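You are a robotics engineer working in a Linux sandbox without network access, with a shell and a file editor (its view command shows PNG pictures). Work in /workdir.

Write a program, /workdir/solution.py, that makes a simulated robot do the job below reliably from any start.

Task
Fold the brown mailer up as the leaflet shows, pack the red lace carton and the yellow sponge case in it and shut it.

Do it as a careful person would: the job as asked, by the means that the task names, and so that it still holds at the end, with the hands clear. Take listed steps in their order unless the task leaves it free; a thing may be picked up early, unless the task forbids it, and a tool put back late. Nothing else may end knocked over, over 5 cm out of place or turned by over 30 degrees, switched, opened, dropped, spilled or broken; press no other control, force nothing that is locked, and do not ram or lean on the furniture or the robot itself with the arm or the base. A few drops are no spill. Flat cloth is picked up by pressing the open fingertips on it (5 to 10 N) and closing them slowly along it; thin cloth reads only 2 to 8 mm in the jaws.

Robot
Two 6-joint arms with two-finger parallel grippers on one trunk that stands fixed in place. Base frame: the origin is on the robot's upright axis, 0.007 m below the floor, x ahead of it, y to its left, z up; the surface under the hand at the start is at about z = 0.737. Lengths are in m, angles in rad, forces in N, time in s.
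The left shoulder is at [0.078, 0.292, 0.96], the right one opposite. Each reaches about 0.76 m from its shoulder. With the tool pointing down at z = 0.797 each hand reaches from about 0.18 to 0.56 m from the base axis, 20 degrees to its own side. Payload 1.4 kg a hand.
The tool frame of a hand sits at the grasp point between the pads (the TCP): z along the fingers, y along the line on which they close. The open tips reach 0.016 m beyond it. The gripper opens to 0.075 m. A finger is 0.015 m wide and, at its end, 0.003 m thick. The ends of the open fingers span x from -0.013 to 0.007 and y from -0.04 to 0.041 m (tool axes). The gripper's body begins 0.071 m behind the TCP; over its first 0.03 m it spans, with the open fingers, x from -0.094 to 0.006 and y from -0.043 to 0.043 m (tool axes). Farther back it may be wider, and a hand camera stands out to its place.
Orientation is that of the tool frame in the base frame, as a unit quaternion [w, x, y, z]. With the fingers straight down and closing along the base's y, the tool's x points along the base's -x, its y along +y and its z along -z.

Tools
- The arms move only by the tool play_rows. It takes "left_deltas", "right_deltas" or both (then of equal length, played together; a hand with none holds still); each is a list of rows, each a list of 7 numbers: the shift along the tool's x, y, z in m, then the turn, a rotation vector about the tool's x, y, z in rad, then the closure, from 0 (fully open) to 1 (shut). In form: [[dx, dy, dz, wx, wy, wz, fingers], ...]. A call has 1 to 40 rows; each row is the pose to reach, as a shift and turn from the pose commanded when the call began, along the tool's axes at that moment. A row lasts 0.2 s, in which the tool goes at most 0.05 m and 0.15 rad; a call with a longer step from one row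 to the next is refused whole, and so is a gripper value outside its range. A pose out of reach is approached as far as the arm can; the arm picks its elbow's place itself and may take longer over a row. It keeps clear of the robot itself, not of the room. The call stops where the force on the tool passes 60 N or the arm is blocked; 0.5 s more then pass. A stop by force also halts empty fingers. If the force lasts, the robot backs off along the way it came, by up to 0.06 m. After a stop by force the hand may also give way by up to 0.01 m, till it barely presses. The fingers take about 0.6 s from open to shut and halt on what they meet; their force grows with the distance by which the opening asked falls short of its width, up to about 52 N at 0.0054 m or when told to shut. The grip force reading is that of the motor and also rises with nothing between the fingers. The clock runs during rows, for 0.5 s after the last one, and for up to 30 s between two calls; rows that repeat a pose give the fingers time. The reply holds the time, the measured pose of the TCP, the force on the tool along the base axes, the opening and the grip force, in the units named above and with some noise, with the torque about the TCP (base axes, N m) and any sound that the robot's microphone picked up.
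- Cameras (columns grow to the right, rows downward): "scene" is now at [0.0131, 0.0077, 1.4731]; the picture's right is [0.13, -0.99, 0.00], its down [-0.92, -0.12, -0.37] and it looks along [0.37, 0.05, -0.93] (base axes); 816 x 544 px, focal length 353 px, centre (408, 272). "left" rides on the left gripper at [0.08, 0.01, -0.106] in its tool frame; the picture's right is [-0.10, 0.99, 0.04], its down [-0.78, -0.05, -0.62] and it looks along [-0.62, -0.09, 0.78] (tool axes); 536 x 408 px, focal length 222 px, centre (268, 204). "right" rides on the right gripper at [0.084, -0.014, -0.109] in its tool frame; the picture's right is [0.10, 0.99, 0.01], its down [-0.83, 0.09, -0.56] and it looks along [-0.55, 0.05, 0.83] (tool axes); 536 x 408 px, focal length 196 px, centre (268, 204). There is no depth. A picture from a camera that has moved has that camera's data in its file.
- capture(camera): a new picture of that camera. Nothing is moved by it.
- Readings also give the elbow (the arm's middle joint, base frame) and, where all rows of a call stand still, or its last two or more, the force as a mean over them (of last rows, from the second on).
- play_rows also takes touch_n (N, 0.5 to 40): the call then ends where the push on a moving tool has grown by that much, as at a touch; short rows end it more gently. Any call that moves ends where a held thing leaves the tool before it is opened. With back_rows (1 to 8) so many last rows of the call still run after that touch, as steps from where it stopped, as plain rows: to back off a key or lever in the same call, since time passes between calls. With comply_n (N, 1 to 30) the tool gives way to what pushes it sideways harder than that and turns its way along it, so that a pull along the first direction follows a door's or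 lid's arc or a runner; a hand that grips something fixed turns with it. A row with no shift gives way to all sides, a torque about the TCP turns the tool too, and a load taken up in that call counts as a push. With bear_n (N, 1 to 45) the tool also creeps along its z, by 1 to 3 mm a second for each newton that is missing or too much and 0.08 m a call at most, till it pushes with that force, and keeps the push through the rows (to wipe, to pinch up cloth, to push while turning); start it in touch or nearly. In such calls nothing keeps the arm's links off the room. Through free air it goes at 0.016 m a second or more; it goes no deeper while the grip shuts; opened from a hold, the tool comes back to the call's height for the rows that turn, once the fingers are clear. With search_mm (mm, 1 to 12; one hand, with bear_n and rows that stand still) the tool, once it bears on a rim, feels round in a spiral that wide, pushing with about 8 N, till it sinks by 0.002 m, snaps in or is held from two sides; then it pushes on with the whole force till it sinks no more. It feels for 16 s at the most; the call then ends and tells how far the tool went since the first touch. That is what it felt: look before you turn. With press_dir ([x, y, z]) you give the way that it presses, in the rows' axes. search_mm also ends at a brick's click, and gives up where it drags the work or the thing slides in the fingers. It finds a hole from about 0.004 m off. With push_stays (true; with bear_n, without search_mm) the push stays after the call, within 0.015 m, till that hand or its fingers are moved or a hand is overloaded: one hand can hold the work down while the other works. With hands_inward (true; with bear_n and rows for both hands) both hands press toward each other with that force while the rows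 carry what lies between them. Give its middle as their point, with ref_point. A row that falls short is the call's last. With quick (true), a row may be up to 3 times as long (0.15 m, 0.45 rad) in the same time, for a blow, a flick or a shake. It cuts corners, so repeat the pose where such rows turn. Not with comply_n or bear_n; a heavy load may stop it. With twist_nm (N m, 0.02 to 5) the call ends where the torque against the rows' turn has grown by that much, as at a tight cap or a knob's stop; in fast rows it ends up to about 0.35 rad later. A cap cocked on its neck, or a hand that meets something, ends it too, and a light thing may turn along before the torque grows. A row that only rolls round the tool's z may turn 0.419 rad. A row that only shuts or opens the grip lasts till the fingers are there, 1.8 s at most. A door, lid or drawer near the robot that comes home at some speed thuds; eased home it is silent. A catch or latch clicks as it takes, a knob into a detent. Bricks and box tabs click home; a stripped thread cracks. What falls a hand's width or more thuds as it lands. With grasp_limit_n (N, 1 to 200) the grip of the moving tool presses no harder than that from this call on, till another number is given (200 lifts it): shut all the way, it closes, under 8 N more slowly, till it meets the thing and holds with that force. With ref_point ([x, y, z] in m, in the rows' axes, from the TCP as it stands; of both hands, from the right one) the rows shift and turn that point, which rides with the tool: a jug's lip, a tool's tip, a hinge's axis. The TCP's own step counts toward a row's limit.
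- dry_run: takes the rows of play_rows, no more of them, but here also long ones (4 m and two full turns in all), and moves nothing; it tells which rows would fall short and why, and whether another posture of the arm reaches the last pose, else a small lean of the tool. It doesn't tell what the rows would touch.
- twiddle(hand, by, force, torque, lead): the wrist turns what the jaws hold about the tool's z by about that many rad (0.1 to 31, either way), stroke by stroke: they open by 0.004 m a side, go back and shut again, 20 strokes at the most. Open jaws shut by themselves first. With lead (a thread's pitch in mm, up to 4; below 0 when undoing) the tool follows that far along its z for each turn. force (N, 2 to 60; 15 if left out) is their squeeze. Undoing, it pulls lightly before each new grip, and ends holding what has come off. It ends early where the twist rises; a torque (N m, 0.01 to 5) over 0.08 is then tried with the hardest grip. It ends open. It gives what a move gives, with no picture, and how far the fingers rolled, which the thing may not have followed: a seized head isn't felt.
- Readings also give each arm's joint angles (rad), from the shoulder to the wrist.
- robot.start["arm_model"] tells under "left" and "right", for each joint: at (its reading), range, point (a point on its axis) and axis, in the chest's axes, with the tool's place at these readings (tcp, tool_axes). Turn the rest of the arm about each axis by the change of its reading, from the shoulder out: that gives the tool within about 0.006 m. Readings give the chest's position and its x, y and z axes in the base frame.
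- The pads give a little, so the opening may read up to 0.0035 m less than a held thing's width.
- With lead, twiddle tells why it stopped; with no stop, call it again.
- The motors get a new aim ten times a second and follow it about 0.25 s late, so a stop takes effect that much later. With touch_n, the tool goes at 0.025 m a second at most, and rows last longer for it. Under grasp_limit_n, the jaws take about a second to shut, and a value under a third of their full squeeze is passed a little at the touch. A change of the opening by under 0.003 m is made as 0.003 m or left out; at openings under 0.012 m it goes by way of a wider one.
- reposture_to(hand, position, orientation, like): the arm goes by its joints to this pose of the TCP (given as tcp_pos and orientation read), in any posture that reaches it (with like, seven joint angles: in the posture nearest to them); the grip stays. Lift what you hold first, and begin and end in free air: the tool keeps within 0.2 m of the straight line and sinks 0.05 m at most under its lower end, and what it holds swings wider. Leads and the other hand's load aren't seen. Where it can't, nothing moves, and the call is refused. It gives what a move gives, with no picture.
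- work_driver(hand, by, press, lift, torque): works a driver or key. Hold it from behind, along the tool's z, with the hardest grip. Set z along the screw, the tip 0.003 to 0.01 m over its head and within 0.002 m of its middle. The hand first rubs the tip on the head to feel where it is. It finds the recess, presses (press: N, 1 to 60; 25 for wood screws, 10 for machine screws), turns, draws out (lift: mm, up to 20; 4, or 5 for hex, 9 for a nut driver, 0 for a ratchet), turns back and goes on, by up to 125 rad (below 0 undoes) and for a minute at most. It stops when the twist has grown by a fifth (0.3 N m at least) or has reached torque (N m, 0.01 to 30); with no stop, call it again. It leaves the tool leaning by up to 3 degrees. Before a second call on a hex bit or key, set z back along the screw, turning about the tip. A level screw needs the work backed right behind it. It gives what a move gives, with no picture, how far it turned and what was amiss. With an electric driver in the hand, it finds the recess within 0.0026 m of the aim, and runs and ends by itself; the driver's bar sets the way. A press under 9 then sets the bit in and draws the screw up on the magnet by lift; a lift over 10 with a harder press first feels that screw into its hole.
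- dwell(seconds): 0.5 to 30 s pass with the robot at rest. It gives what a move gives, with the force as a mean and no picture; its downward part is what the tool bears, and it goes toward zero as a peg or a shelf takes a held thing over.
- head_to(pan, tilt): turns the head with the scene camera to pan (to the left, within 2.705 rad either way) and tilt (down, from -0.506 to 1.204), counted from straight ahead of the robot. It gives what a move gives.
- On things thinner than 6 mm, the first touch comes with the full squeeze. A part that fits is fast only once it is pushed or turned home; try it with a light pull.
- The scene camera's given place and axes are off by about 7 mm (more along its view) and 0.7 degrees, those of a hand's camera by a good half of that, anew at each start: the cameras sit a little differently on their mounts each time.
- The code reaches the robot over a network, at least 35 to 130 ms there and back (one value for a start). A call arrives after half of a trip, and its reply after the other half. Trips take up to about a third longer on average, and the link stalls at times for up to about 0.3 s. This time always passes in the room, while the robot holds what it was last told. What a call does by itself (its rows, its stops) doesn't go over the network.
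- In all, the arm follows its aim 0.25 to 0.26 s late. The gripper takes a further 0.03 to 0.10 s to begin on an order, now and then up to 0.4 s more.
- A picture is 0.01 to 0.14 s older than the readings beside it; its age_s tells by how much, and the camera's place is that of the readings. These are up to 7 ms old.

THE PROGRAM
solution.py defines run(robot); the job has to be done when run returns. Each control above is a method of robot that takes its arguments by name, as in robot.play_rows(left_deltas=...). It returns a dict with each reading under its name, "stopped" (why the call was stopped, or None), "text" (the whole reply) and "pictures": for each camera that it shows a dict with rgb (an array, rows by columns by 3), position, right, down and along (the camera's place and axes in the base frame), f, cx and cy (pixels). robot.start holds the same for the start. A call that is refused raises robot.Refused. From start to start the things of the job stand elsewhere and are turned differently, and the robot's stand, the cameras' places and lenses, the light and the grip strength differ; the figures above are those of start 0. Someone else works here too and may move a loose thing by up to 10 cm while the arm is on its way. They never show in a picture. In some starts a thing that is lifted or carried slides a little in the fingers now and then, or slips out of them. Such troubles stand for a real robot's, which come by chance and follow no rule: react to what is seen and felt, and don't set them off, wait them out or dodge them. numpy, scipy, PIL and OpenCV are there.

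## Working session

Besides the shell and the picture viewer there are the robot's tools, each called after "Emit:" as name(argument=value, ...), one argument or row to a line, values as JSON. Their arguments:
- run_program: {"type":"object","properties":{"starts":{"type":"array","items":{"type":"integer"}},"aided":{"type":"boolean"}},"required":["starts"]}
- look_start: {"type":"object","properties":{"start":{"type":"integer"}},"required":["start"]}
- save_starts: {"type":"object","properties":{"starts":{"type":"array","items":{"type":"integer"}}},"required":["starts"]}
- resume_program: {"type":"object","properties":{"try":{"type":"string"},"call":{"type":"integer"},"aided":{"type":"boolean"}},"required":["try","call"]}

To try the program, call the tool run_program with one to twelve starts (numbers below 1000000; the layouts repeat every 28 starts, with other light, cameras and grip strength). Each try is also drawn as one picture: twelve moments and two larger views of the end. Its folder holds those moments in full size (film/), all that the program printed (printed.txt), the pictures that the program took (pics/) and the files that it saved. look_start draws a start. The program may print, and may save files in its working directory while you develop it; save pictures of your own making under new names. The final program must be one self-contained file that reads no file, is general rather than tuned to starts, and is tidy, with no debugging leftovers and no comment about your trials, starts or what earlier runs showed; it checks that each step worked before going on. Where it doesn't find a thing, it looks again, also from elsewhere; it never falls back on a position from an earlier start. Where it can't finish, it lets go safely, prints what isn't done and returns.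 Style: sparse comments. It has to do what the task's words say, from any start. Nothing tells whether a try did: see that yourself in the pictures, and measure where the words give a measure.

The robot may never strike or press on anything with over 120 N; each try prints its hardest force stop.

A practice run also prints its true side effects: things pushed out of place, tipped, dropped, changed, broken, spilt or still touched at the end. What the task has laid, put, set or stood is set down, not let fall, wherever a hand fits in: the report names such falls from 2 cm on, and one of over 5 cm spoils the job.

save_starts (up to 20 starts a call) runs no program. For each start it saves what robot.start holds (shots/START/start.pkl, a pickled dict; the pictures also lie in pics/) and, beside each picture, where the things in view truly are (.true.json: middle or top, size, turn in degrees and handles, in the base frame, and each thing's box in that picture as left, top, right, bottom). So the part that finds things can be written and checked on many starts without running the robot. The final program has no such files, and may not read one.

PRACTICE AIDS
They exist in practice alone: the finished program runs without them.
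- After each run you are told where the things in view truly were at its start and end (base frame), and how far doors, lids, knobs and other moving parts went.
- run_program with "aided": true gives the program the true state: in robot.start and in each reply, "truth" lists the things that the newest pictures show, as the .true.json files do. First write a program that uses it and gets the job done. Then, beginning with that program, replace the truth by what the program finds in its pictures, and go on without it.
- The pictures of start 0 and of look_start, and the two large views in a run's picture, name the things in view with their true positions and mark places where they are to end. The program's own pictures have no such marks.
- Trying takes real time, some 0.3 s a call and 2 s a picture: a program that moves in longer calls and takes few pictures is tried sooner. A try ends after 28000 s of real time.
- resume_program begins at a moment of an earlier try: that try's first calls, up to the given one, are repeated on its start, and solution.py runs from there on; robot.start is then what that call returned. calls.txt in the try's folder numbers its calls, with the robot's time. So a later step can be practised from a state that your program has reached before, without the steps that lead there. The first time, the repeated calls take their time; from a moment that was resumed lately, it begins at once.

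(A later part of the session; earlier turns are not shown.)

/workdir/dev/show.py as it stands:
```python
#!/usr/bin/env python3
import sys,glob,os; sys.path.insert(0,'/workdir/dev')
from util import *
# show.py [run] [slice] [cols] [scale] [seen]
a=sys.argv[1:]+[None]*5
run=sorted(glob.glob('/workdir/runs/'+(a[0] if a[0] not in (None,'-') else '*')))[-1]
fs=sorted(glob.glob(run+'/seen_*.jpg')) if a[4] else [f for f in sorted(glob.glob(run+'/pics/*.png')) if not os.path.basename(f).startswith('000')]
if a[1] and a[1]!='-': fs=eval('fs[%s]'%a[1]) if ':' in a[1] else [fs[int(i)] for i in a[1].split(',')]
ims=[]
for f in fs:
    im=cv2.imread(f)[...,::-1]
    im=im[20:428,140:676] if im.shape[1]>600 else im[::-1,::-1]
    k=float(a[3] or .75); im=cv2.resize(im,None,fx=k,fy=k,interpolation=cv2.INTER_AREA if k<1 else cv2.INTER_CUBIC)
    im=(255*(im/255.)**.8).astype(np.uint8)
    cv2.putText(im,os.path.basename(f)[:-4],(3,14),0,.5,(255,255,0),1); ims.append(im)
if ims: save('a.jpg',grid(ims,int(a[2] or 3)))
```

```bash
cd /workdir; dev/log | grep -v TRUE | sed 's/ [LR]\(fe\|be\|outer\|top\|inner\)=[0-9]*//g'; python3 dev/show.py - -6: 3 .7
```

```text
/workdir/runs/050_start13
#226 t499 | L [-189,21,206] e[1,1,1] F[2,-5,0] w0 | R [190,19,207] e[0,-1,2] F[0,3,1] w0 BOX[0.409,0.007,0.733] -94.0 0 Lwing=88
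#227 t502 | L [-64,70,182] e[0,1,2] F[-1,0,2] w36 
#228 t503 | L [-64,69,182] e[0,0,2] F[0,1,2] w2 BOX[0.411,0.006,0.734] -94.0 1 
#229 t505 | R [146,91,151] e[1,-2,3] F[0,-1,0] w0 BOX[0.413,0.006,0.733] -94.0 0 
#230 t510 | R [94,18,153] e[2,-2,2] F[4,-3,-1] w0 Rwing=97
#231 t517 | R [57,44,154] e[3,-6,0] F[3,-4,1] w0 BOX[0.414,0.007,0.733] -93.0 0 Rwing=152
#232 t520 | R [172,3,150] e[0,-2,2] F[-1,5,0] w0 Rwing=88
#234 t523 | L [-124,69,229] e[0,0,1] F[1,-8,-2] w36 
#235 t524 | L [-169,-58,169] e[1,2,-1] F[-1,4,-1] w0 
#236 t527 | R [132,48,232] e[2,-2,2] F[1,-6,-2] w0 
  seen 1 scene 282 of 316 [411.5   8.9 734.5 -92.8] front=89 back=90 Lwing=87 Rwing=89
#239 t529 | L [-69,-65,50] e[-1,2,1] F[0,0,3] w36 
#240 t531 | L [-69,-65,50] e[-1,2,1] F[-1,0,1] w3 BOX[0.416,0.007,0.733] -93.0 0 
#241 t533 | R [61,67,227] e[1,-3,4] F[0,1,2] w36 
#242 t534 | R [61,69,225] e[1,-1,2] F[0,1,1] w2 lid=1 tuck=-2
#243 t539 | l [-68,-64,51] e[0,3,2] F[0,1,1] w3 | R [57,102,188] e[-3,-3,4] F[3,-3,3] w2 BOX[0.419,0.008,0.734] -92.0 0 back=85 lid=-19 tuck=99
#244 t541 | l [-69,-65,50] e[-1,2,1] F[-1,1,1] w3 | R [60,20,209] e[0,-1,3] F[-3,3,1] w2 BOX[0.416,0.007,0.735] -93.0 2 front=91 back=91 lid=4 tuck=57
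#245 t544 | R [94,-14,228] e[0,-1,4] F[-4,3,-1] w36 BOX[0.415,0.007,0.733] -93.0 0 lid=-1 tuck=52
#247 t546 | R [29,67,236] e[2,-2,4] F[4,-9,-3] w0 
#249 t549 | R [28,14,202] e[-3,5,5] F[-2,8,2] w0 lid=14 tuck=55
#251 t552 | L [-135,-66,109] e[0,0,-1] F[1,-1,-3] w37 
#252 t553 | R [28,-8,188] e[-3,4,5] F[-1,6,3] w0 lid=23 tuck=60
#253 t554 | R [28,-28,174] e[-3,3,6] F[-3,6,2] w0 lid=33
#254 t556 | R [29,-43,158] e[-3,2,6] F[-2,4,3] w0 lid=42
#255 t557 | R [29,-55,143] e[-3,1,6] F[-1,2,2] w0 lid=49
#258 t560 | L [7,52,107] e[0,2,2] F[-1,-1,1] w0 
#259 t562 | L [8,41,90] e[6,19,7] F[-2,-1,3] w0 | r [29,-56,142] e[-2,-1,5] F[-1,2,2] w0 lid=50 tuck=56
#260 t563 | l [7,38,89] e[5,15,6] F[-1,1,4] w0 | R [31,-62,128] e[-2,-5,4] F[-3,2,1] w0 lid=56
#261 t564 | l [6,36,89] e[4,13,6] F[-1,-2,3] w0 | R [31,-59,120] e[-2,-13,1] F[0,-2,1] w0 lid=59 tuck=69
#262 t565 | R [30,-45,118] e[-2,-13,0] F[1,-3,4] w0 BOX[0.422,0.006,0.733] -91.0 0 lid=65 tuck=56
#264 t566 | L [5,31,81] e[7,19,6] F[-2,-3,4] w0 | R [31,-38,111] e[0,-2,4] F[1,0,2] w0 lid=74 tuck=52
#265 t567 | L [5,31,79] e[8,18,8] F[2,8,3] w0 | R [31,-40,99] e[0,-2,3] F[0,1,2] w0 lid=78
#266 t568 | L [5,30,76] e[8,17,8] F[1,3,3] w0 | R [29,-40,87] e[0,-1,3] F[0,0,4] w0 lid=82
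#268 t571 | R [69,-41,125] e[1,-2,3] F[2,-2,1] w0 
#269 t573 | R [73,-55,96] e[0,-2,5] F[1,0,1] w0 
#270 t576 | L [-103,44,119] e[-1,1,0] F[1,6,1] w0 BOX[0.421,0.009,0.733] -90.0 0 lid=74
#271 t577 | R [73,-61,70] e[1,-6,4] F[1,0,3] w0 lid=84
#272 t584 | R [82,-66,61] e[-2,-5,4] F[-1,-1,2] w0 
#273 t588 | R [68,-53,132] e[0,-2,1] F[1,-3,-1] w0 lid=55
```

View /workdir/pics/a.jpg

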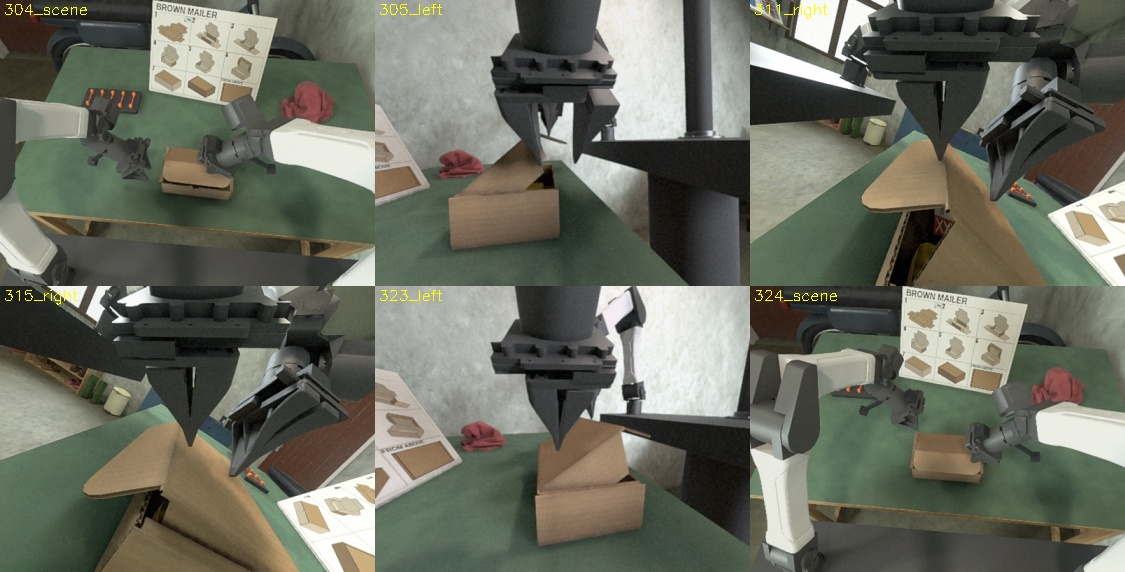

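```bash
cd /workdir && wc -l src/*.py dev/* && cat src/a_geom.py src/b_model.py
```

```text
      154 src/a_geom.py
       97 src/b_model.py
      198 src/c_world.py
      104 src/d_motion.py
       71 src/e_job.py
      133 src/f_fold.py
       44 src/h_close.py
      106 src/z_dev.py
       28 dev/base0.py
        3 dev/build.sh
       25 dev/e1.py
       18 dev/e2.py
       36 dev/fake.py
       70 dev/fit0.py
    49592 dev/fit_004_start1.pkl
    22063 dev/fit_004_start13.pkl
    28874 dev/fit_005_start13.pkl
    51145 dev/fit_005_start21.pkl
       65 dev/geo.py
       60 dev/kin0.py
       54 dev/kin1.py
        2 dev/log
       34 dev/mos.py
       16 dev/show.py
       11 dev/side.py
        9 dev/t1.py
       15 dev/t2.py
       22 dev/t3.py
       37 dev/util.py
       28 dev/x.py
   153114 total
"""Folds the mailer, packs the carton and the case in it and shuts it.

Lengths are in mm; poses are 4x4 matrices. The box frame has its origin on the
table under the middle of the mailer's floor, X to the right, Y toward the lid.
"""
import re

import cv2
import numpy as np
from scipy.ndimage import map_coordinates
from scipy.spatial.transform import Rotation

HANDS = ("left", "right")
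SIDE = {"left": -1, "right": 1}
OTHER = {"left": "right", "right": "left"}
MAX_OPENING = 75.0


class Failed(Exception):
    pass


def sind(a):
    return np.sin(np.radians(a))


def cosd(a):
    return np.cos(np.radians(a))


def unit(v):
    return v / np.maximum(np.linalg.norm(v, axis=-1, keepdims=True), 1e-9)


def rot(v):
    return cv2.Rodrigues(np.array(v, float))[0]


def rotvec(R):
    return Rotation.from_matrix(R).as_rotvec()


def pose(p=(0, 0, 0), R=np.eye(3)):
    T = np.eye(4)
    T[:3, :3], T[:3, 3] = R, p
    return T


def inv(T):
    return pose(-T[:3, 3] @ T[:3, :3], T[:3, :3].T)


def apply(T, points):
    return np.asarray(points, float) @ T[:3, :3].T + T[:3, 3]


def planar(x, y, z, yaw):
    return pose((x, y, z), rot([0, 0, np.radians(yaw)]))


def nudged(T, twist):
    """T shifted and turned about its own origin, along the outer axes."""
    return pose(T[:3, 3] + twist[:3], rot(twist[3:]) @ T[:3, :3])


def between(A, B):
    return np.r_[B[:3, 3] - A[:3, 3], rotvec(B[:3, :3] @ A[:3, :3].T)]


# ---------------------------------------------------------------- the arms

WRIST_TO_TCP = np.array([44.0, 0, 166.2])
TIP = pose((0, 0, 16.0))
PALM = (6, 0, -82)
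JOINT_STIFFNESS = 1000 * np.array([270, 400, 400, 25, 18, 14])
JOINT_RANGE = np.array([[-2.583, 3.019], [-1.536, 2.059], [0.45, 3.054],
                        [-1.536, 1.536], [0.035, 3.107], [-2.059, 2.059]])


def joints_for(hand, T):
    """Joint angles for a TCP pose; NaN where it is too far."""
    s, R = SIDE[hand], T[:3, :3]
    w = T[:3, 3] - R @ WRIST_TO_TCP - [60, -300 * s, 960]
    azimuth = np.arctan2(w[1], w[0])
    A = rot([0, 0, -azimuth]) @ R
    swing, pitch = -np.arcsin(A[1, 2]), np.arctan2(A[0, 2], A[2, 2]) % (2 * np.pi)
    B = rot([-swing, 0, 0]) @ rot([0, -pitch, 0]) @ A
    r = np.hypot(w[0], w[1]) - 20 - 74.1 * np.sin(pitch)
    z = w[2] - 74.1 * np.cos(pitch)
    upper, fore = 264.0, np.hypot(60, 245)
    c = (r * r + z * z - upper ** 2 - fore ** 2) / (2 * upper * fore)
    bend = np.arccos(c) if abs(c) <= 1 else np.nan
    shoulder = np.arctan2(r, z) - np.arctan2(fore * np.sin(bend), upper + fore * np.cos(bend))
    elbow = bend + np.arctan2(60, 245)
    return np.array([s * azimuth, shoulder, elbow, pitch - shoulder - elbow,
                     np.pi / 2 + s * swing, s * np.arctan2(B[1, 0], B[0, 0])])


def joint_margin(q):
    if np.isnan(q).any():
        return -1.0
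    return min((q - JOINT_RANGE[:, 0]).min(), (JOINT_RANGE[:, 1] - q).min())


def chain(hand, q):
    """The TCP pose, and a point on and the direction of each joint's axis."""
    s = SIDE[hand]
    R = rot([0, 0, s * q[0]])
    points = [np.array([60, -300.0 * s, 960])]
    axes = [np.array([0, 0, 1.0 * s])] + [R[:, 1]] * 3
    points.append(points[0] + 20 * R[:, 0])
    for angle, link in zip(q[1:4], ([0, 0, 264], [-60, 0, 245], [0, 0, 74.1])):
        R = R @ rot([0, angle, 0])
        points.append(points[-1] + R @ link)
    axes.append(s * R[:, 0])
    R = R @ rot([s * (q[4] - np.pi / 2), 0, 0]) @ rot([0, 0, s * q[5]])
    axes.append(s * R[:, 2])
    return pose(points[-1] + R @ WRIST_TO_TCP, R), np.array(points + points[-1:]), np.array(axes)


def error_basis(hand, q):
    """Columns: what one standard deviation of each flaw of the arm does to the TCP."""
    T, points, axes = chain(hand, q)
    tcp, along = T[:3, 3], T[:3, 2]

    def turns(a, p):
        return np.hstack([np.cross(a, tcp - p), a])

    def shifts(a):
        return np.hstack([a, 0 * a])

    centres = np.array([points[0], points[1:3].mean(0), points[2:4].mean(0), points[4],
                        points[4] + 10 * along, points[4] + 80 * along])
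    weights = np.outer([0, 1.3, 0.85, 0.46, 0.35, 0.75], [0, 0, -9.81e-3])
    load = np.array([np.cross(centres[j:] - points[j], weights[j:]).sum(0) @ axes[j]
                     for j in range(6)])
    J = turns(axes, points)
    travel = q - [0.5, 0.6, 1.6, 0.8, 1.57, 0]
    return np.vstack([J * np.c_[[0.01, 0.01, 0.012, 0.03, 0.025, 0.03]],
                      (J * np.c_[load * [0, 0.0005, 0.002, 0.01, 0.03, 0]])[1:5],
                      J * np.c_[0.004 * travel],
                      0.01 * turns(np.eye(3)[:2], points[0]),
                      5 * shifts(np.eye(3)),
                      1.5 * shifts(unit(np.diff(points[1:5], axis=0)))]).T


ARM_FLAWS = 24


def give(hand, tip, force, contact=(0, 0, 0)):
    """The twist by which a command has to lie beyond the fingertips for the hand to push with a force."""
    _, points, axes = chain(hand, joints_for(hand, tip @ inv(TIP)))
    torques = np.cross(axes, apply(tip, contact) - points) @ force
    return torques / JOINT_STIFFNESS @ np.hstack([np.cross(axes, tip[:3, 3] - points), axes])


# ---------------------------------------------------------------- the mailer

HALF_THICKNESS = 1.5


def mirrored(half):
    return half + [(-x, y) for x, y in reversed(half)]


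def make_panels():
    """name: (parent, point on the crease, crease axis, outline in the flat blank)."""
    panels = {
        "floor": (None, (0, 0), (1, 0), mirrored([(108.3, 66.5), (108.3, -66.5)])),
        "front": ("floor", (0, -66.5), (-1, 0),
                  mirrored([(105, -66.5), (105, -129.5), (10, -129.5), (5, -121)])),
        "back": ("floor", (0, 66.5), (1, 0), mirrored([(105, 129.5), (105, 66.5)])),
        "lid": ("back", (0, 129.5), (1, 0), mirrored([(97, 259.2), (97, 129.5)])),
        "tuck": ("lid", (0, 259.2), (1, 0), mirrored([(75, 316), (87, 311), (92.5, 298), (93.2, 259.2)])),
    }
    ear = [(105, 127.2), (143, 124.3), (168, 111.3), (168, 74), (164, 70), (105, 70)]
    wing = [(97, 251.8), (151.9, 232.6), (151.8, 186.5), (143, 170), (134, 156), (125, 145.5),
            (116, 137.5), (107, 132.5), (97, 131.5)]
    for hand, s in SIDE.items():
        for name, parent, x, outline in (
                ("front ear", "front", 105, [(x, -y) for x, y in reversed(ear)]),
                ("back ear", "back", 105, ear),
                ("wing", "lid", 97, wing),
                ("outer", "floor", 108.3, [(108.3, 68), (171.3, 68), (171.3, -68), (108.3, -68)]),
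                ("top", hand + " outer", 171.3, [(171.3, 63.5), (178.1, 63.5), (178.1, -63.5), (171.3, -63.5)]),
                ("inner", hand + " top", 178.1, [(178.1, 63.5), (240, 60.5), (240, 48), (243, 46), (243, 24),
                                                 (240, 22), (240, -22), (243, -24), (243, -46), (240, -48),
                                                 (240, -60.5), (178.1, -63.5)])):
            panels[f"{hand} {name}"] = (parent, (s * x, 0), (0, -s), [(s * x, y) for x, y in outline][::s])
    return {name: (parent, np.array([*point, HALF_THICKNESS]), np.array([*axis, 0.0]),
                   np.array([(x, y, HALF_THICKNESS) for x, y in outline]))
            for name, (parent, point, axis, outline) in panels.items()}


PANELS = make_panels()
NAMES = list(PANELS)
CREASES = NAMES[1:]


def panel_poses(folds):
    poses = {None: np.eye(4)}
    for name, (parent, point, axis, _) in PANELS.items():
        R = rot(axis * np.radians(folds.get(name, 0)))
        poses[name] = poses[parent] @ pose(point - R @ point, R)
    return np.array([poses[name] for name in NAMES])


def panel_pose(name, folds):
    return panel_poses(folds)[NAMES.index(name)]


def make_edge_samples(spacing=5):
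    panel, points, tangents = [], [], []
    for i, name in enumerate(NAMES):
        outline = PANELS[name][3]
        for a, b in zip(outline, np.roll(outline, -1, 0)):
            length = np.linalg.norm(b - a)
            if length > 8:
                for u in np.linspace(3, length - 3, int(length / spacing)):
                    panel.append(i)
                    points.append(a + u * unit(b - a))
                    tangents.append(unit(b - a))
    return np.array(panel), np.array(points), np.array(tangents)


def hangs_on(name, crease):
    return name is not None and (name == crease or hangs_on(PANELS[name][0], crease))


EDGE_PANEL, EDGE_POINT, EDGE_TANGENT = make_edge_samples()
CARRIES = np.array([[hangs_on(name, crease) for crease in CREASES] for name in NAMES])


def in_polygon(outline, xy):
    a, b = outline[None, :, :2], np.roll(outline, -1, 0)[None, :, :2]
    x, y = xy[:, None, 0], xy[:, None, 1]
    spans = (a[..., 1] > y) != (b[..., 1] > y)
    at = a[..., 0] + (y - a[..., 1]) * (b[..., 0] - a[..., 0]) / (b[..., 1] - a[..., 1] + 1e-12)
    return (spans & (x < at)).sum(1) % 2 == 1


def first_hit(poses, eye, points):
    """Distance along each ray from the eye through a point to the nearest panel, and that panel."""
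    depth, which = np.full(len(points), np.inf), np.full(len(points), -1)
    rays = unit(points - eye)
    for i, (name, T) in enumerate(zip(NAMES, poses)):
        origin, d = apply(inv(T), eye), rays @ T[:3, :3]
        t = (HALF_THICKNESS - origin[2]) / (d[:, 2] + 1e-12)
        hit = (t > 0) & (t < depth) & in_polygon(PANELS[name][3], origin + t[:, None] * d)
        depth[hit], which[hit] = t[hit], i
    return depth, which
```

```bash
cd /workdir && cat src/c_world.py
```

```text
# ---------------------------------------------------------------- seeing

def camera_reading(picture):
    R = np.stack([picture[k] for k in ("right", "down", "along")], 1)
    return pose(1000 * np.array(picture["position"]), Rotation.from_matrix(R).as_matrix())


def sample(image, uv):
    return map_coordinates(image, [uv[..., 1], uv[..., 0]], order=1, mode="nearest")


class View:
    def __init__(self, camera, picture):
        self.camera, self.reading = camera, camera_reading(picture)
        self.f, self.centre = picture["f"], np.array([picture["cx"], picture["cy"]]) - 0.5
        self.rgb = np.asarray(picture["rgb"])
        self.size = np.array(self.rgb.shape[1::-1])
        self.red = cv2.GaussianBlur(self.rgb[..., 0].astype(np.float32), (0, 0), 0.6)
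        logs = np.log(cv2.GaussianBlur(self.rgb.astype(np.float32), (0, 0), 0.8) + 3)
        self.warmth, self.blueness = logs[..., 0] - logs[..., 1], logs[..., 2] - logs[..., 1]

    def project(self, C, points):
        d = (points - C[:3, 3]) @ C[:3, :3]
        return self.centre + self.f * d[..., :2] / np.maximum(d[..., 2:], 1e-3)

    def shows(self, uv, margin=5):
        return ((uv > margin) & (uv < self.size - 1 - margin)).all(-1)


class World:
    """One Gaussian belief about the flaws of arms and cameras, the mailer's place and its folds."""

    LENS = {"scene": np.arange(0, 6), "left": np.arange(6, 12), "right": np.arange(12, 18)}
    ARM = {"left": 18 + np.arange(ARM_FLAWS), "right": 18 + ARM_FLAWS + np.arange(ARM_FLAWS)}
    PLACE = 18 + 2 * ARM_FLAWS + np.arange(4)
    FOLD = PLACE[-1] + 1 + np.arange(len(CREASES))
    PLAY = FOLD[-1] + 1 + np.arange(6)

    def __init__(self, start):
        self.mount = {h: inv(tcp_reading(start, h)) @ camera_reading(start["pictures"][h]) for h in HANDS}
        self.x = np.zeros(self.PLAY[-1] + 1)
        self.P = np.eye(len(self.x))
        self.reset(self.LENS["scene"], 0, [5, 5, 8, 0.008, 0.008, 0.008])
        for h in HANDS:
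            self.reset(self.LENS[h], 0, [3, 3, 6, 0.005, 0.005, 0.005])
        self.reset(self.PLACE, [380, 0, 732, -90], [100, 100, 8, 30])
        self.reset(self.FOLD, 0, 0.05)
        self.hues = {}

    def reset(self, index, value, spread):
        self.x[index] = value
        self.P[index, :] = self.P[:, index] = 0
        self.P[index, index] = np.square(spread)

    def expect(self, crease, angle, spread):
        self.reset(self.FOLD[CREASES.index(crease)], angle, spread)

    def loosen(self, shift, turn):
        self.P[self.PLACE, self.PLACE] += np.square([shift, shift, 0, turn])

    @property
    def box(self):
        return planar(*self.x[self.PLACE])

    @property
    def folds(self):
        return dict(zip(CREASES, self.x[self.FOLD]))

    def true_tcp(self, hand, T):
        q = joints_for(hand, T)
        if np.isnan(q).any():
            raise Failed(f"a pose is out of the {hand} arm's reach")
        return nudged(T, error_basis(hand, q) @ self.x[self.ARM[hand]])

    def command_for(self, hand, wanted):
        T = wanted
        for _ in range(3):
            T = nudged(T, between(self.true_tcp(hand, T), wanted))
        if joint_margin(joints_for(hand, T)) < 0.02:
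            print(hand, np.round(wanted, 2), joints_for(hand, T))  # DEV
            raise Failed(f"a pose is out of the {hand} arm's range")
        return T

    def camera(self, view):
        """The camera's true pose, and its derivative (a twist about the lens) by the belief."""
        name, J = view.camera, np.zeros((6, len(self.x)))
        C = view.reading
        if name in HANDS:
            T = C @ inv(self.mount[name])
            J[:, self.ARM[name]] = error_basis(name, joints_for(name, T))
            J[:, self.PLAY] = np.eye(6)
            C = nudged(T, J @ self.x) @ self.mount[name]
            J[:3] += np.cross(J[3:].T, C[:3, 3] - T[:3, 3]).T
        e = self.x[self.LENS[name]]
        J[:, self.LENS[name]] = np.kron(np.eye(2), C[:3, :3])
        return C @ pose(e[:3], rot(e[3:])), J

    def outline(self, view, C):
        """Visible points of the mailer's silhouette: panel, place, pixel and outward normal."""
        poses = self.box @ panel_poses(self.folds)
        R, eye = poses[EDGE_PANEL, :3, :3], C[:3, 3]
        points = np.einsum("nij,nj->ni", R, EDGE_POINT) + poses[EDGE_PANEL, :3, 3]
        tangents = np.einsum("nij,nj->ni", R, EDGE_TANGENT)
        across = unit(np.cross(points - eye, tangents))
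        across *= np.sign((across * np.cross(R[:, :, 2], tangents)).sum(1))[:, None]
        points += HALF_THICKNESS * np.sign((across * R[:, :, 2]).sum(1))[:, None] * R[:, :, 2]
        uv = view.project(C, points)
        t = unit(view.project(C, points + tangents) - uv)
        normals = np.c_[-t[:, 1], t[:, 0]]
        gain = ((view.project(C, points + across) - uv) * normals).sum(1)
        normals *= np.sign(gain)[:, None]
        keep = view.shows(uv)
        for pixels in (1, 4):
            beside = points + across * pixels / np.maximum(abs(gain), 0.05)[:, None]
            keep[keep] = first_hit(poses, eye, beside[keep])[1] < 0
        return EDGE_PANEL[keep], points[keep], uv[keep], normals[keep]

    def slopes(self, view, C, J_camera, panel, points, normals):
        """How far each edge point moves across its edge in the picture, by the belief."""
        uv = view.project(C, points)
        g = np.stack([((view.project(C, points + 0.1 * e) - uv) * normals).sum(1) * 10 for e in np.eye(3)], 1)
        J = -np.hstack([g, np.cross(points - C[:3, 3], g)]) @ J_camera
        J[:, self.PLACE] = np.c_[g, np.radians(np.cross(points - self.box[:3, 3], g)[:, 2])]
        for k, T in enumerate((self.box @ panel_poses(self.folds))[1:]):
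            _, point, axis, _ = PANELS[CREASES[k]]
            moment = np.cross(points - apply(T, point), g) @ T[:3, :3] @ axis
            J[:, self.FOLD[k]] = np.radians(moment) * CARRIES[panel, k]
        return J

    def find_edges(self, view, uv, normals, reach):
        """Offset of the best step from card to table along each normal, and where there is one."""
        card, table = self.hues[view.camera]
        steps = np.arange(-np.ceil(reach.max()) - 3, np.ceil(reach.max()) + 3.01, 0.5)
        line = uv[:, None] + normals[:, None] * steps[:, None]
        share = (sample(view.warmth, line) - table) / (card - table)
        red = sample(view.red, line)
        offsets = steps[6:-6]
        drop = red[:, 5:-7] - red[:, 7:-5]
        score = drop * (share[:, :-12] > 0.72) * (share[:, 12:] < 0.33) * (red[:, 2:-10] > 1.15 * red[:, 10:-2])
        score = score * np.maximum(1 - 0.5 * (offsets / reach[:, None]) ** 2, 0) * (abs(offsets) <= reach[:, None])
        best = score.argmax(1)
        near = np.maximum(drop, 0) ** 2 * (abs(offsets - offsets[best][:, None]) <= 1.5)
        return near @ offsets / (near.sum(1) + 1e-9), score.max(1) > 2

    def observe(self, view, rounds=9):
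        """Fits the belief to a picture; gives the number of edge points that then agree."""
        self.reset(self.PLAY, 0, [0.6, 0.6, 0.5, 0.002, 0.002, 0.002])
        x0, information = self.x.copy(), np.linalg.inv(self.P)
        for k in range(rounds):
            C, J_camera = self.camera(view)
            panel, points, uv, normals = self.outline(view, C)
            if len(uv) < 15:
                self.x = x0
                return 0
            J = self.slopes(view, C, J_camera, panel, points, normals)
            spread = np.sqrt(np.einsum("ni,ni->n", J @ self.P, J))
            reach = np.clip(3 * spread, 0, 40) * 0.65 ** max(k - 1, 0) + 2.5
            offset, found = self.find_edges(view, uv, normals, reach)
            scale = np.maximum(reach / 3.5, 0.8)
            weight = found / (1 + (offset / scale) ** 2) / 1.2 ** 2
            H = information + J.T @ (J * weight[:, None])
            self.x = self.x + np.linalg.solve(H, J.T @ (weight * offset) - information @ (self.x - x0))
        self.P = np.linalg.inv(H)
        agree = found & (abs(offset) < 1.5)
        dev_seen(self, view, uv, agree)  # DEV
        return int(agree.sum())

    def search_blank(self, view, reach, turns):
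        """Best place and turn of the flat blank within reach of the believed ones, and its score."""
        cell, half = 4, 85
        x, y, z, yaw = self.x[self.PLACE]
        span = cell * np.arange(-half - reach // cell, half + reach // cell + 1)
        X, Y = np.meshgrid(x + span, y + span)
        uv = view.project(self.camera(view)[0], np.stack([X, Y, 0 * X + z + 3], -1))
        seen = view.shows(uv, 1)
        warmth = sample(view.warmth, uv)
        table = np.percentile(warmth[seen], 12)
        level = warmth - table
        sign = ((seen & (level > 0.22) & (level < 0.75)) * 1.0 - (seen & (level < 0.12))).astype(np.float32)
        best = (-np.inf,)
        for turn in yaw + turns:
            mask = np.zeros((2 * half + 1,) * 2, np.uint8)
            for _, _, _, outline in PANELS.values():
                corners = apply(planar(0, 0, 0, turn), outline)[:, :2] / cell + half
                cv2.fillPoly(mask, [np.round(corners).astype(np.int32)], 1)
            rim = cv2.dilate(mask, np.ones((15, 15), np.uint8))
            _, score, _, (i, j) = cv2.minMaxLoc(cv2.matchTemplate(sign, (2.0 * mask - rim).astype(np.float32),
                                                                 cv2.TM_CCORR))
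            if score / rim.sum() > best[0]:
                best = (score / rim.sum(), i, j, turn, mask > 0, rim > mask)
        score, i, j, turn, inside, around = best
        window = np.s_[j:j + 2 * half + 1, i:i + 2 * half + 1]
        if score > 0.15:
            self.hues[view.camera] = (np.median(warmth[window][inside & (sign[window] > 0)]),
                                      np.median(warmth[window][around & (sign[window] < 0)]))
        return np.array([x + span[i + half], y + span[j + half], z, turn]), score
```

```bash
cd /workdir && cat src/d_motion.py src/e_job.py
```

```text
# ---------------------------------------------------------------- moving

UPRIGHT = np.array([[0, -1, 0], [-1, 0, 0], [0, 0, -1.0]])
AHEAD = planar(0, 0, 0, -90)


def aim(spin=0, to_x=0, to_y=0):
    """Fingers down and camera at the front, spun about Z, then pointed toward X and Y (degrees)."""
    return rot(np.radians([to_y, -to_x, 0])) @ rot([0, 0, np.radians(spin)]) @ UPRIGHT


def sided(hand, T):
    return T if hand == "right" else np.diag([-1, 1, 1, 1]) @ T @ np.diag([1, -1, 1, 1])


def lean(degrees):
    """Leans a hand outward, about Y."""
    return rot([0, np.radians(degrees), 0])


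def polar(radius, angle, behind=0):
    """A point in the XZ plane, that far behind a panel that stands at the angle."""
    return np.array([radius * cosd(angle) + behind * sind(angle), 0, radius * sind(angle) - behind * cosd(angle)])


def touching(point, normal, R):
    """Where the shut fingertips have to be to touch a face at a point."""
    x, y, _ = R.T
    return point + 3.5 * x + (7.5 * abs(x @ normal) + 3 * abs(y @ normal)) * normal


def tcp_reading(reply, hand):
    w, x, y, z = reply[hand + "_orientation"]
    return pose(1000 * np.array(reply[hand + "_tcp_pos"]), Rotation.from_quat([x, y, z, w]).as_matrix())


class Arms:
    """Moves the true fingertips along waypoints: (position, orientation, opening)."""

    def __init__(self, robot, world):
        self.robot, self.world, self.reply = robot, world, robot.start
        self.command = {h: tcp_reading(robot.start, h) for h in HANDS}
        self.opening = {h: min(1000 * robot.start[h + "_width"], MAX_OPENING) for h in HANDS}
        self.heard = ""

    def target(self, hand):
        return self.world.true_tcp(hand, self.command[hand]) @ TIP

    def tip(self, hand):
        return self.world.true_tcp(hand, tcp_reading(self.reply, hand)) @ TIP

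    def width(self, hand):
        return 1000 * self.reply[hand + "_width"]

    def force(self, hand):
        return np.array(self.reply.get(hand + "_mean force", self.reply[hand + "_contact_force"]))

    def move(self, frame, paths, speed=150, settle=0, **options):
        """Both hands pass their n-th waypoints together; speed is in mm/s."""
        tracks = {h: [(self.target(h), self.opening[h])] for h in paths}
        for i in range(max(map(len, paths.values()))):
            legs, count = {}, 1
            for h, path in paths.items():
                p, R, opening = path[min(i, len(path) - 1)]
                T, was = tracks[h][-1]
                twist = between(T, frame @ pose(p, R))
                legs[h] = T, twist, was, opening
                count = max(count, np.linalg.norm(twist[:3]) / (0.2 * speed),
                            np.linalg.norm(twist[3:]) / 0.13, abs(opening - was) / 25)
            count = int(np.ceil(count - 0.02))
            for h, (T, twist, was, opening) in legs.items():
                tracks[h] += [(nudged(T, twist * k / count), was + (opening - was) * k / count)
                              for k in range(1, count + 1)]
        rows = {h: [(self.world.command_for(h, T @ inv(TIP)), opening)
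                    for T, opening in track[1:] + track[-1:] * settle] for h, track in tracks.items()}
        while any(rows.values()):
            rows = self.play(rows, options)

    def play(self, rows, options):
        """Plays as many rows as fit in a call and gives back those that are left."""
        deltas = {}
        for h, track in rows.items():
            steps = [(inv(self.command[h]) @ T, opening) for T, opening in track[:40]]
            deltas[h + "_deltas"] = [np.r_[D[:3, 3] / 1000, rotvec(D[:3, :3]),
                                           np.clip(1 - opening / MAX_OPENING, 0, 1)].tolist()
                                     for D, opening in steps]
        self.reply = self.robot.play_rows(**deltas, **options)
        for h, track in rows.items():
            self.command[h], self.opening[h] = track[:40][-1]
        dev_played(self, rows)  # DEV
        self.heard += "".join(re.findall(r"heard:.*", self.reply["text"]))
        stop = self.reply["stopped"]
        if not stop and "out of reach" not in self.reply["text"]:
            return {h: track[40:] for h, track in rows.items()}
        count = max(map(len, rows.values()))
        rows = {h: rows.get(h) or [(self.command[h], self.opening[h])] * count for h in HANDS}
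        self.command = {h: tcp_reading(self.reply, h) for h in HANDS}
        if "left the tool" not in str(stop):
            raise Failed("a move fell short: " + str(stop or "out of reach"))
        done = min(int(re.search(r"row (\d+)", stop)[1]), count) - 1
        return {h: [(nudged(self.command[h], between(self.command[h], track[done][0]) / 2), track[done][1])]
                + track[done:] for h, track in rows.items()}


# ---------------------------------------------------------------- the job

class Job:
    def __init__(self, robot):
        self.robot = robot
        self.world = World(robot.start)
        self.arms = Arms(robot, self.world)

    def view(self, camera):
        reply = self.robot.capture(camera=camera)
        dev_truth(reply)  # DEV
        DEV['log'].append(['pic', DEV['call'], camera, reply, self.world.x.copy(), self.world.P.copy()])  # DEV
        return View(camera, reply["pictures"][camera])

    def look(self, camera):
        count = self.world.observe(self.view(camera))
        DEV['log'][-1] += [self.world.x.copy(), self.world.P.copy()]  # DEV
        return count

    def go(self, hands, path, speed=150, settle=0, **options):
        self.go_both({h: path for h in ([hands] if hands in HANDS else hands)}, speed, settle, **options)

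    def go_both(self, paths, speed=150, settle=0, **options):
        """Waypoints are written for the right hand and may end in a force to push with."""
        box, tracks = self.world.box, {}
        for hand, path in paths.items():
            for p, R, opening, *push in path:
                T = box @ sided(hand, pose(p, R))
                if push:
                    force = box[:3, :3] @ (push[0] * np.array([SIDE[hand], 1, 1]))
                    T = nudged(T, give(hand, T, force, *push[1:]))
                tracks.setdefault(hand, []).append((T[:3, 3], T[:3, :3], opening))
        self.arms.move(np.eye(4), tracks, speed, settle, **options)

    def tip(self, hand):
        return sided(hand, inv(self.world.box) @ self.arms.tip(hand))

    def target(self, hand):
        return sided(hand, inv(self.world.box) @ self.arms.target(hand))

    def lag(self, hand):
        return self.target(hand)[:3, 3] - self.tip(hand)[:3, 3]

    def park(self, *hands):
        self.arms.move(AHEAD, {h: [((SIDE[h] * 400, 300, 930), aim(), 0)] for h in hands}, 220)

    def find_blank(self):
        world = self.world
        self.park(*HANDS)
        view = self.view("scene")
        place, score = world.search_blank(view, 240, np.arange(-72, 73, 3))
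        print('blank', place, score, world.hues)  # DEV
        world.reset(world.PLACE, place, [30, 30, 8, 5])
        world.observe(view)

    def calibrate(self):
        world = self.world
        x, y, z, _ = world.x[world.PLACE]
        frame = planar(x, y, z, -90)
        stations = [(130, -30, 170, 0, 0, 10), (150, 0, 70, 0, 0, 0), (130, 0, 70, -75, -25, 0),
                    (130, 130, 80, 0, 0, 35), (150, 20, 90, 45, -35, 0)]
        for k, (dx, dy, dz, spin, to_x, to_y) in enumerate(stations):
            self.arms.move(frame, {h: [((s * dx, dy, dz), aim(s * spin, s * to_x, to_y), 0)]
                                   for h, s in SIDE.items()}, 200, settle=2)
            for h in HANDS:
                view = self.view(h)
                if k == 0:
                    world.search_blank(view, 60, np.arange(-8, 9, 2))
                world.observe(view)
```

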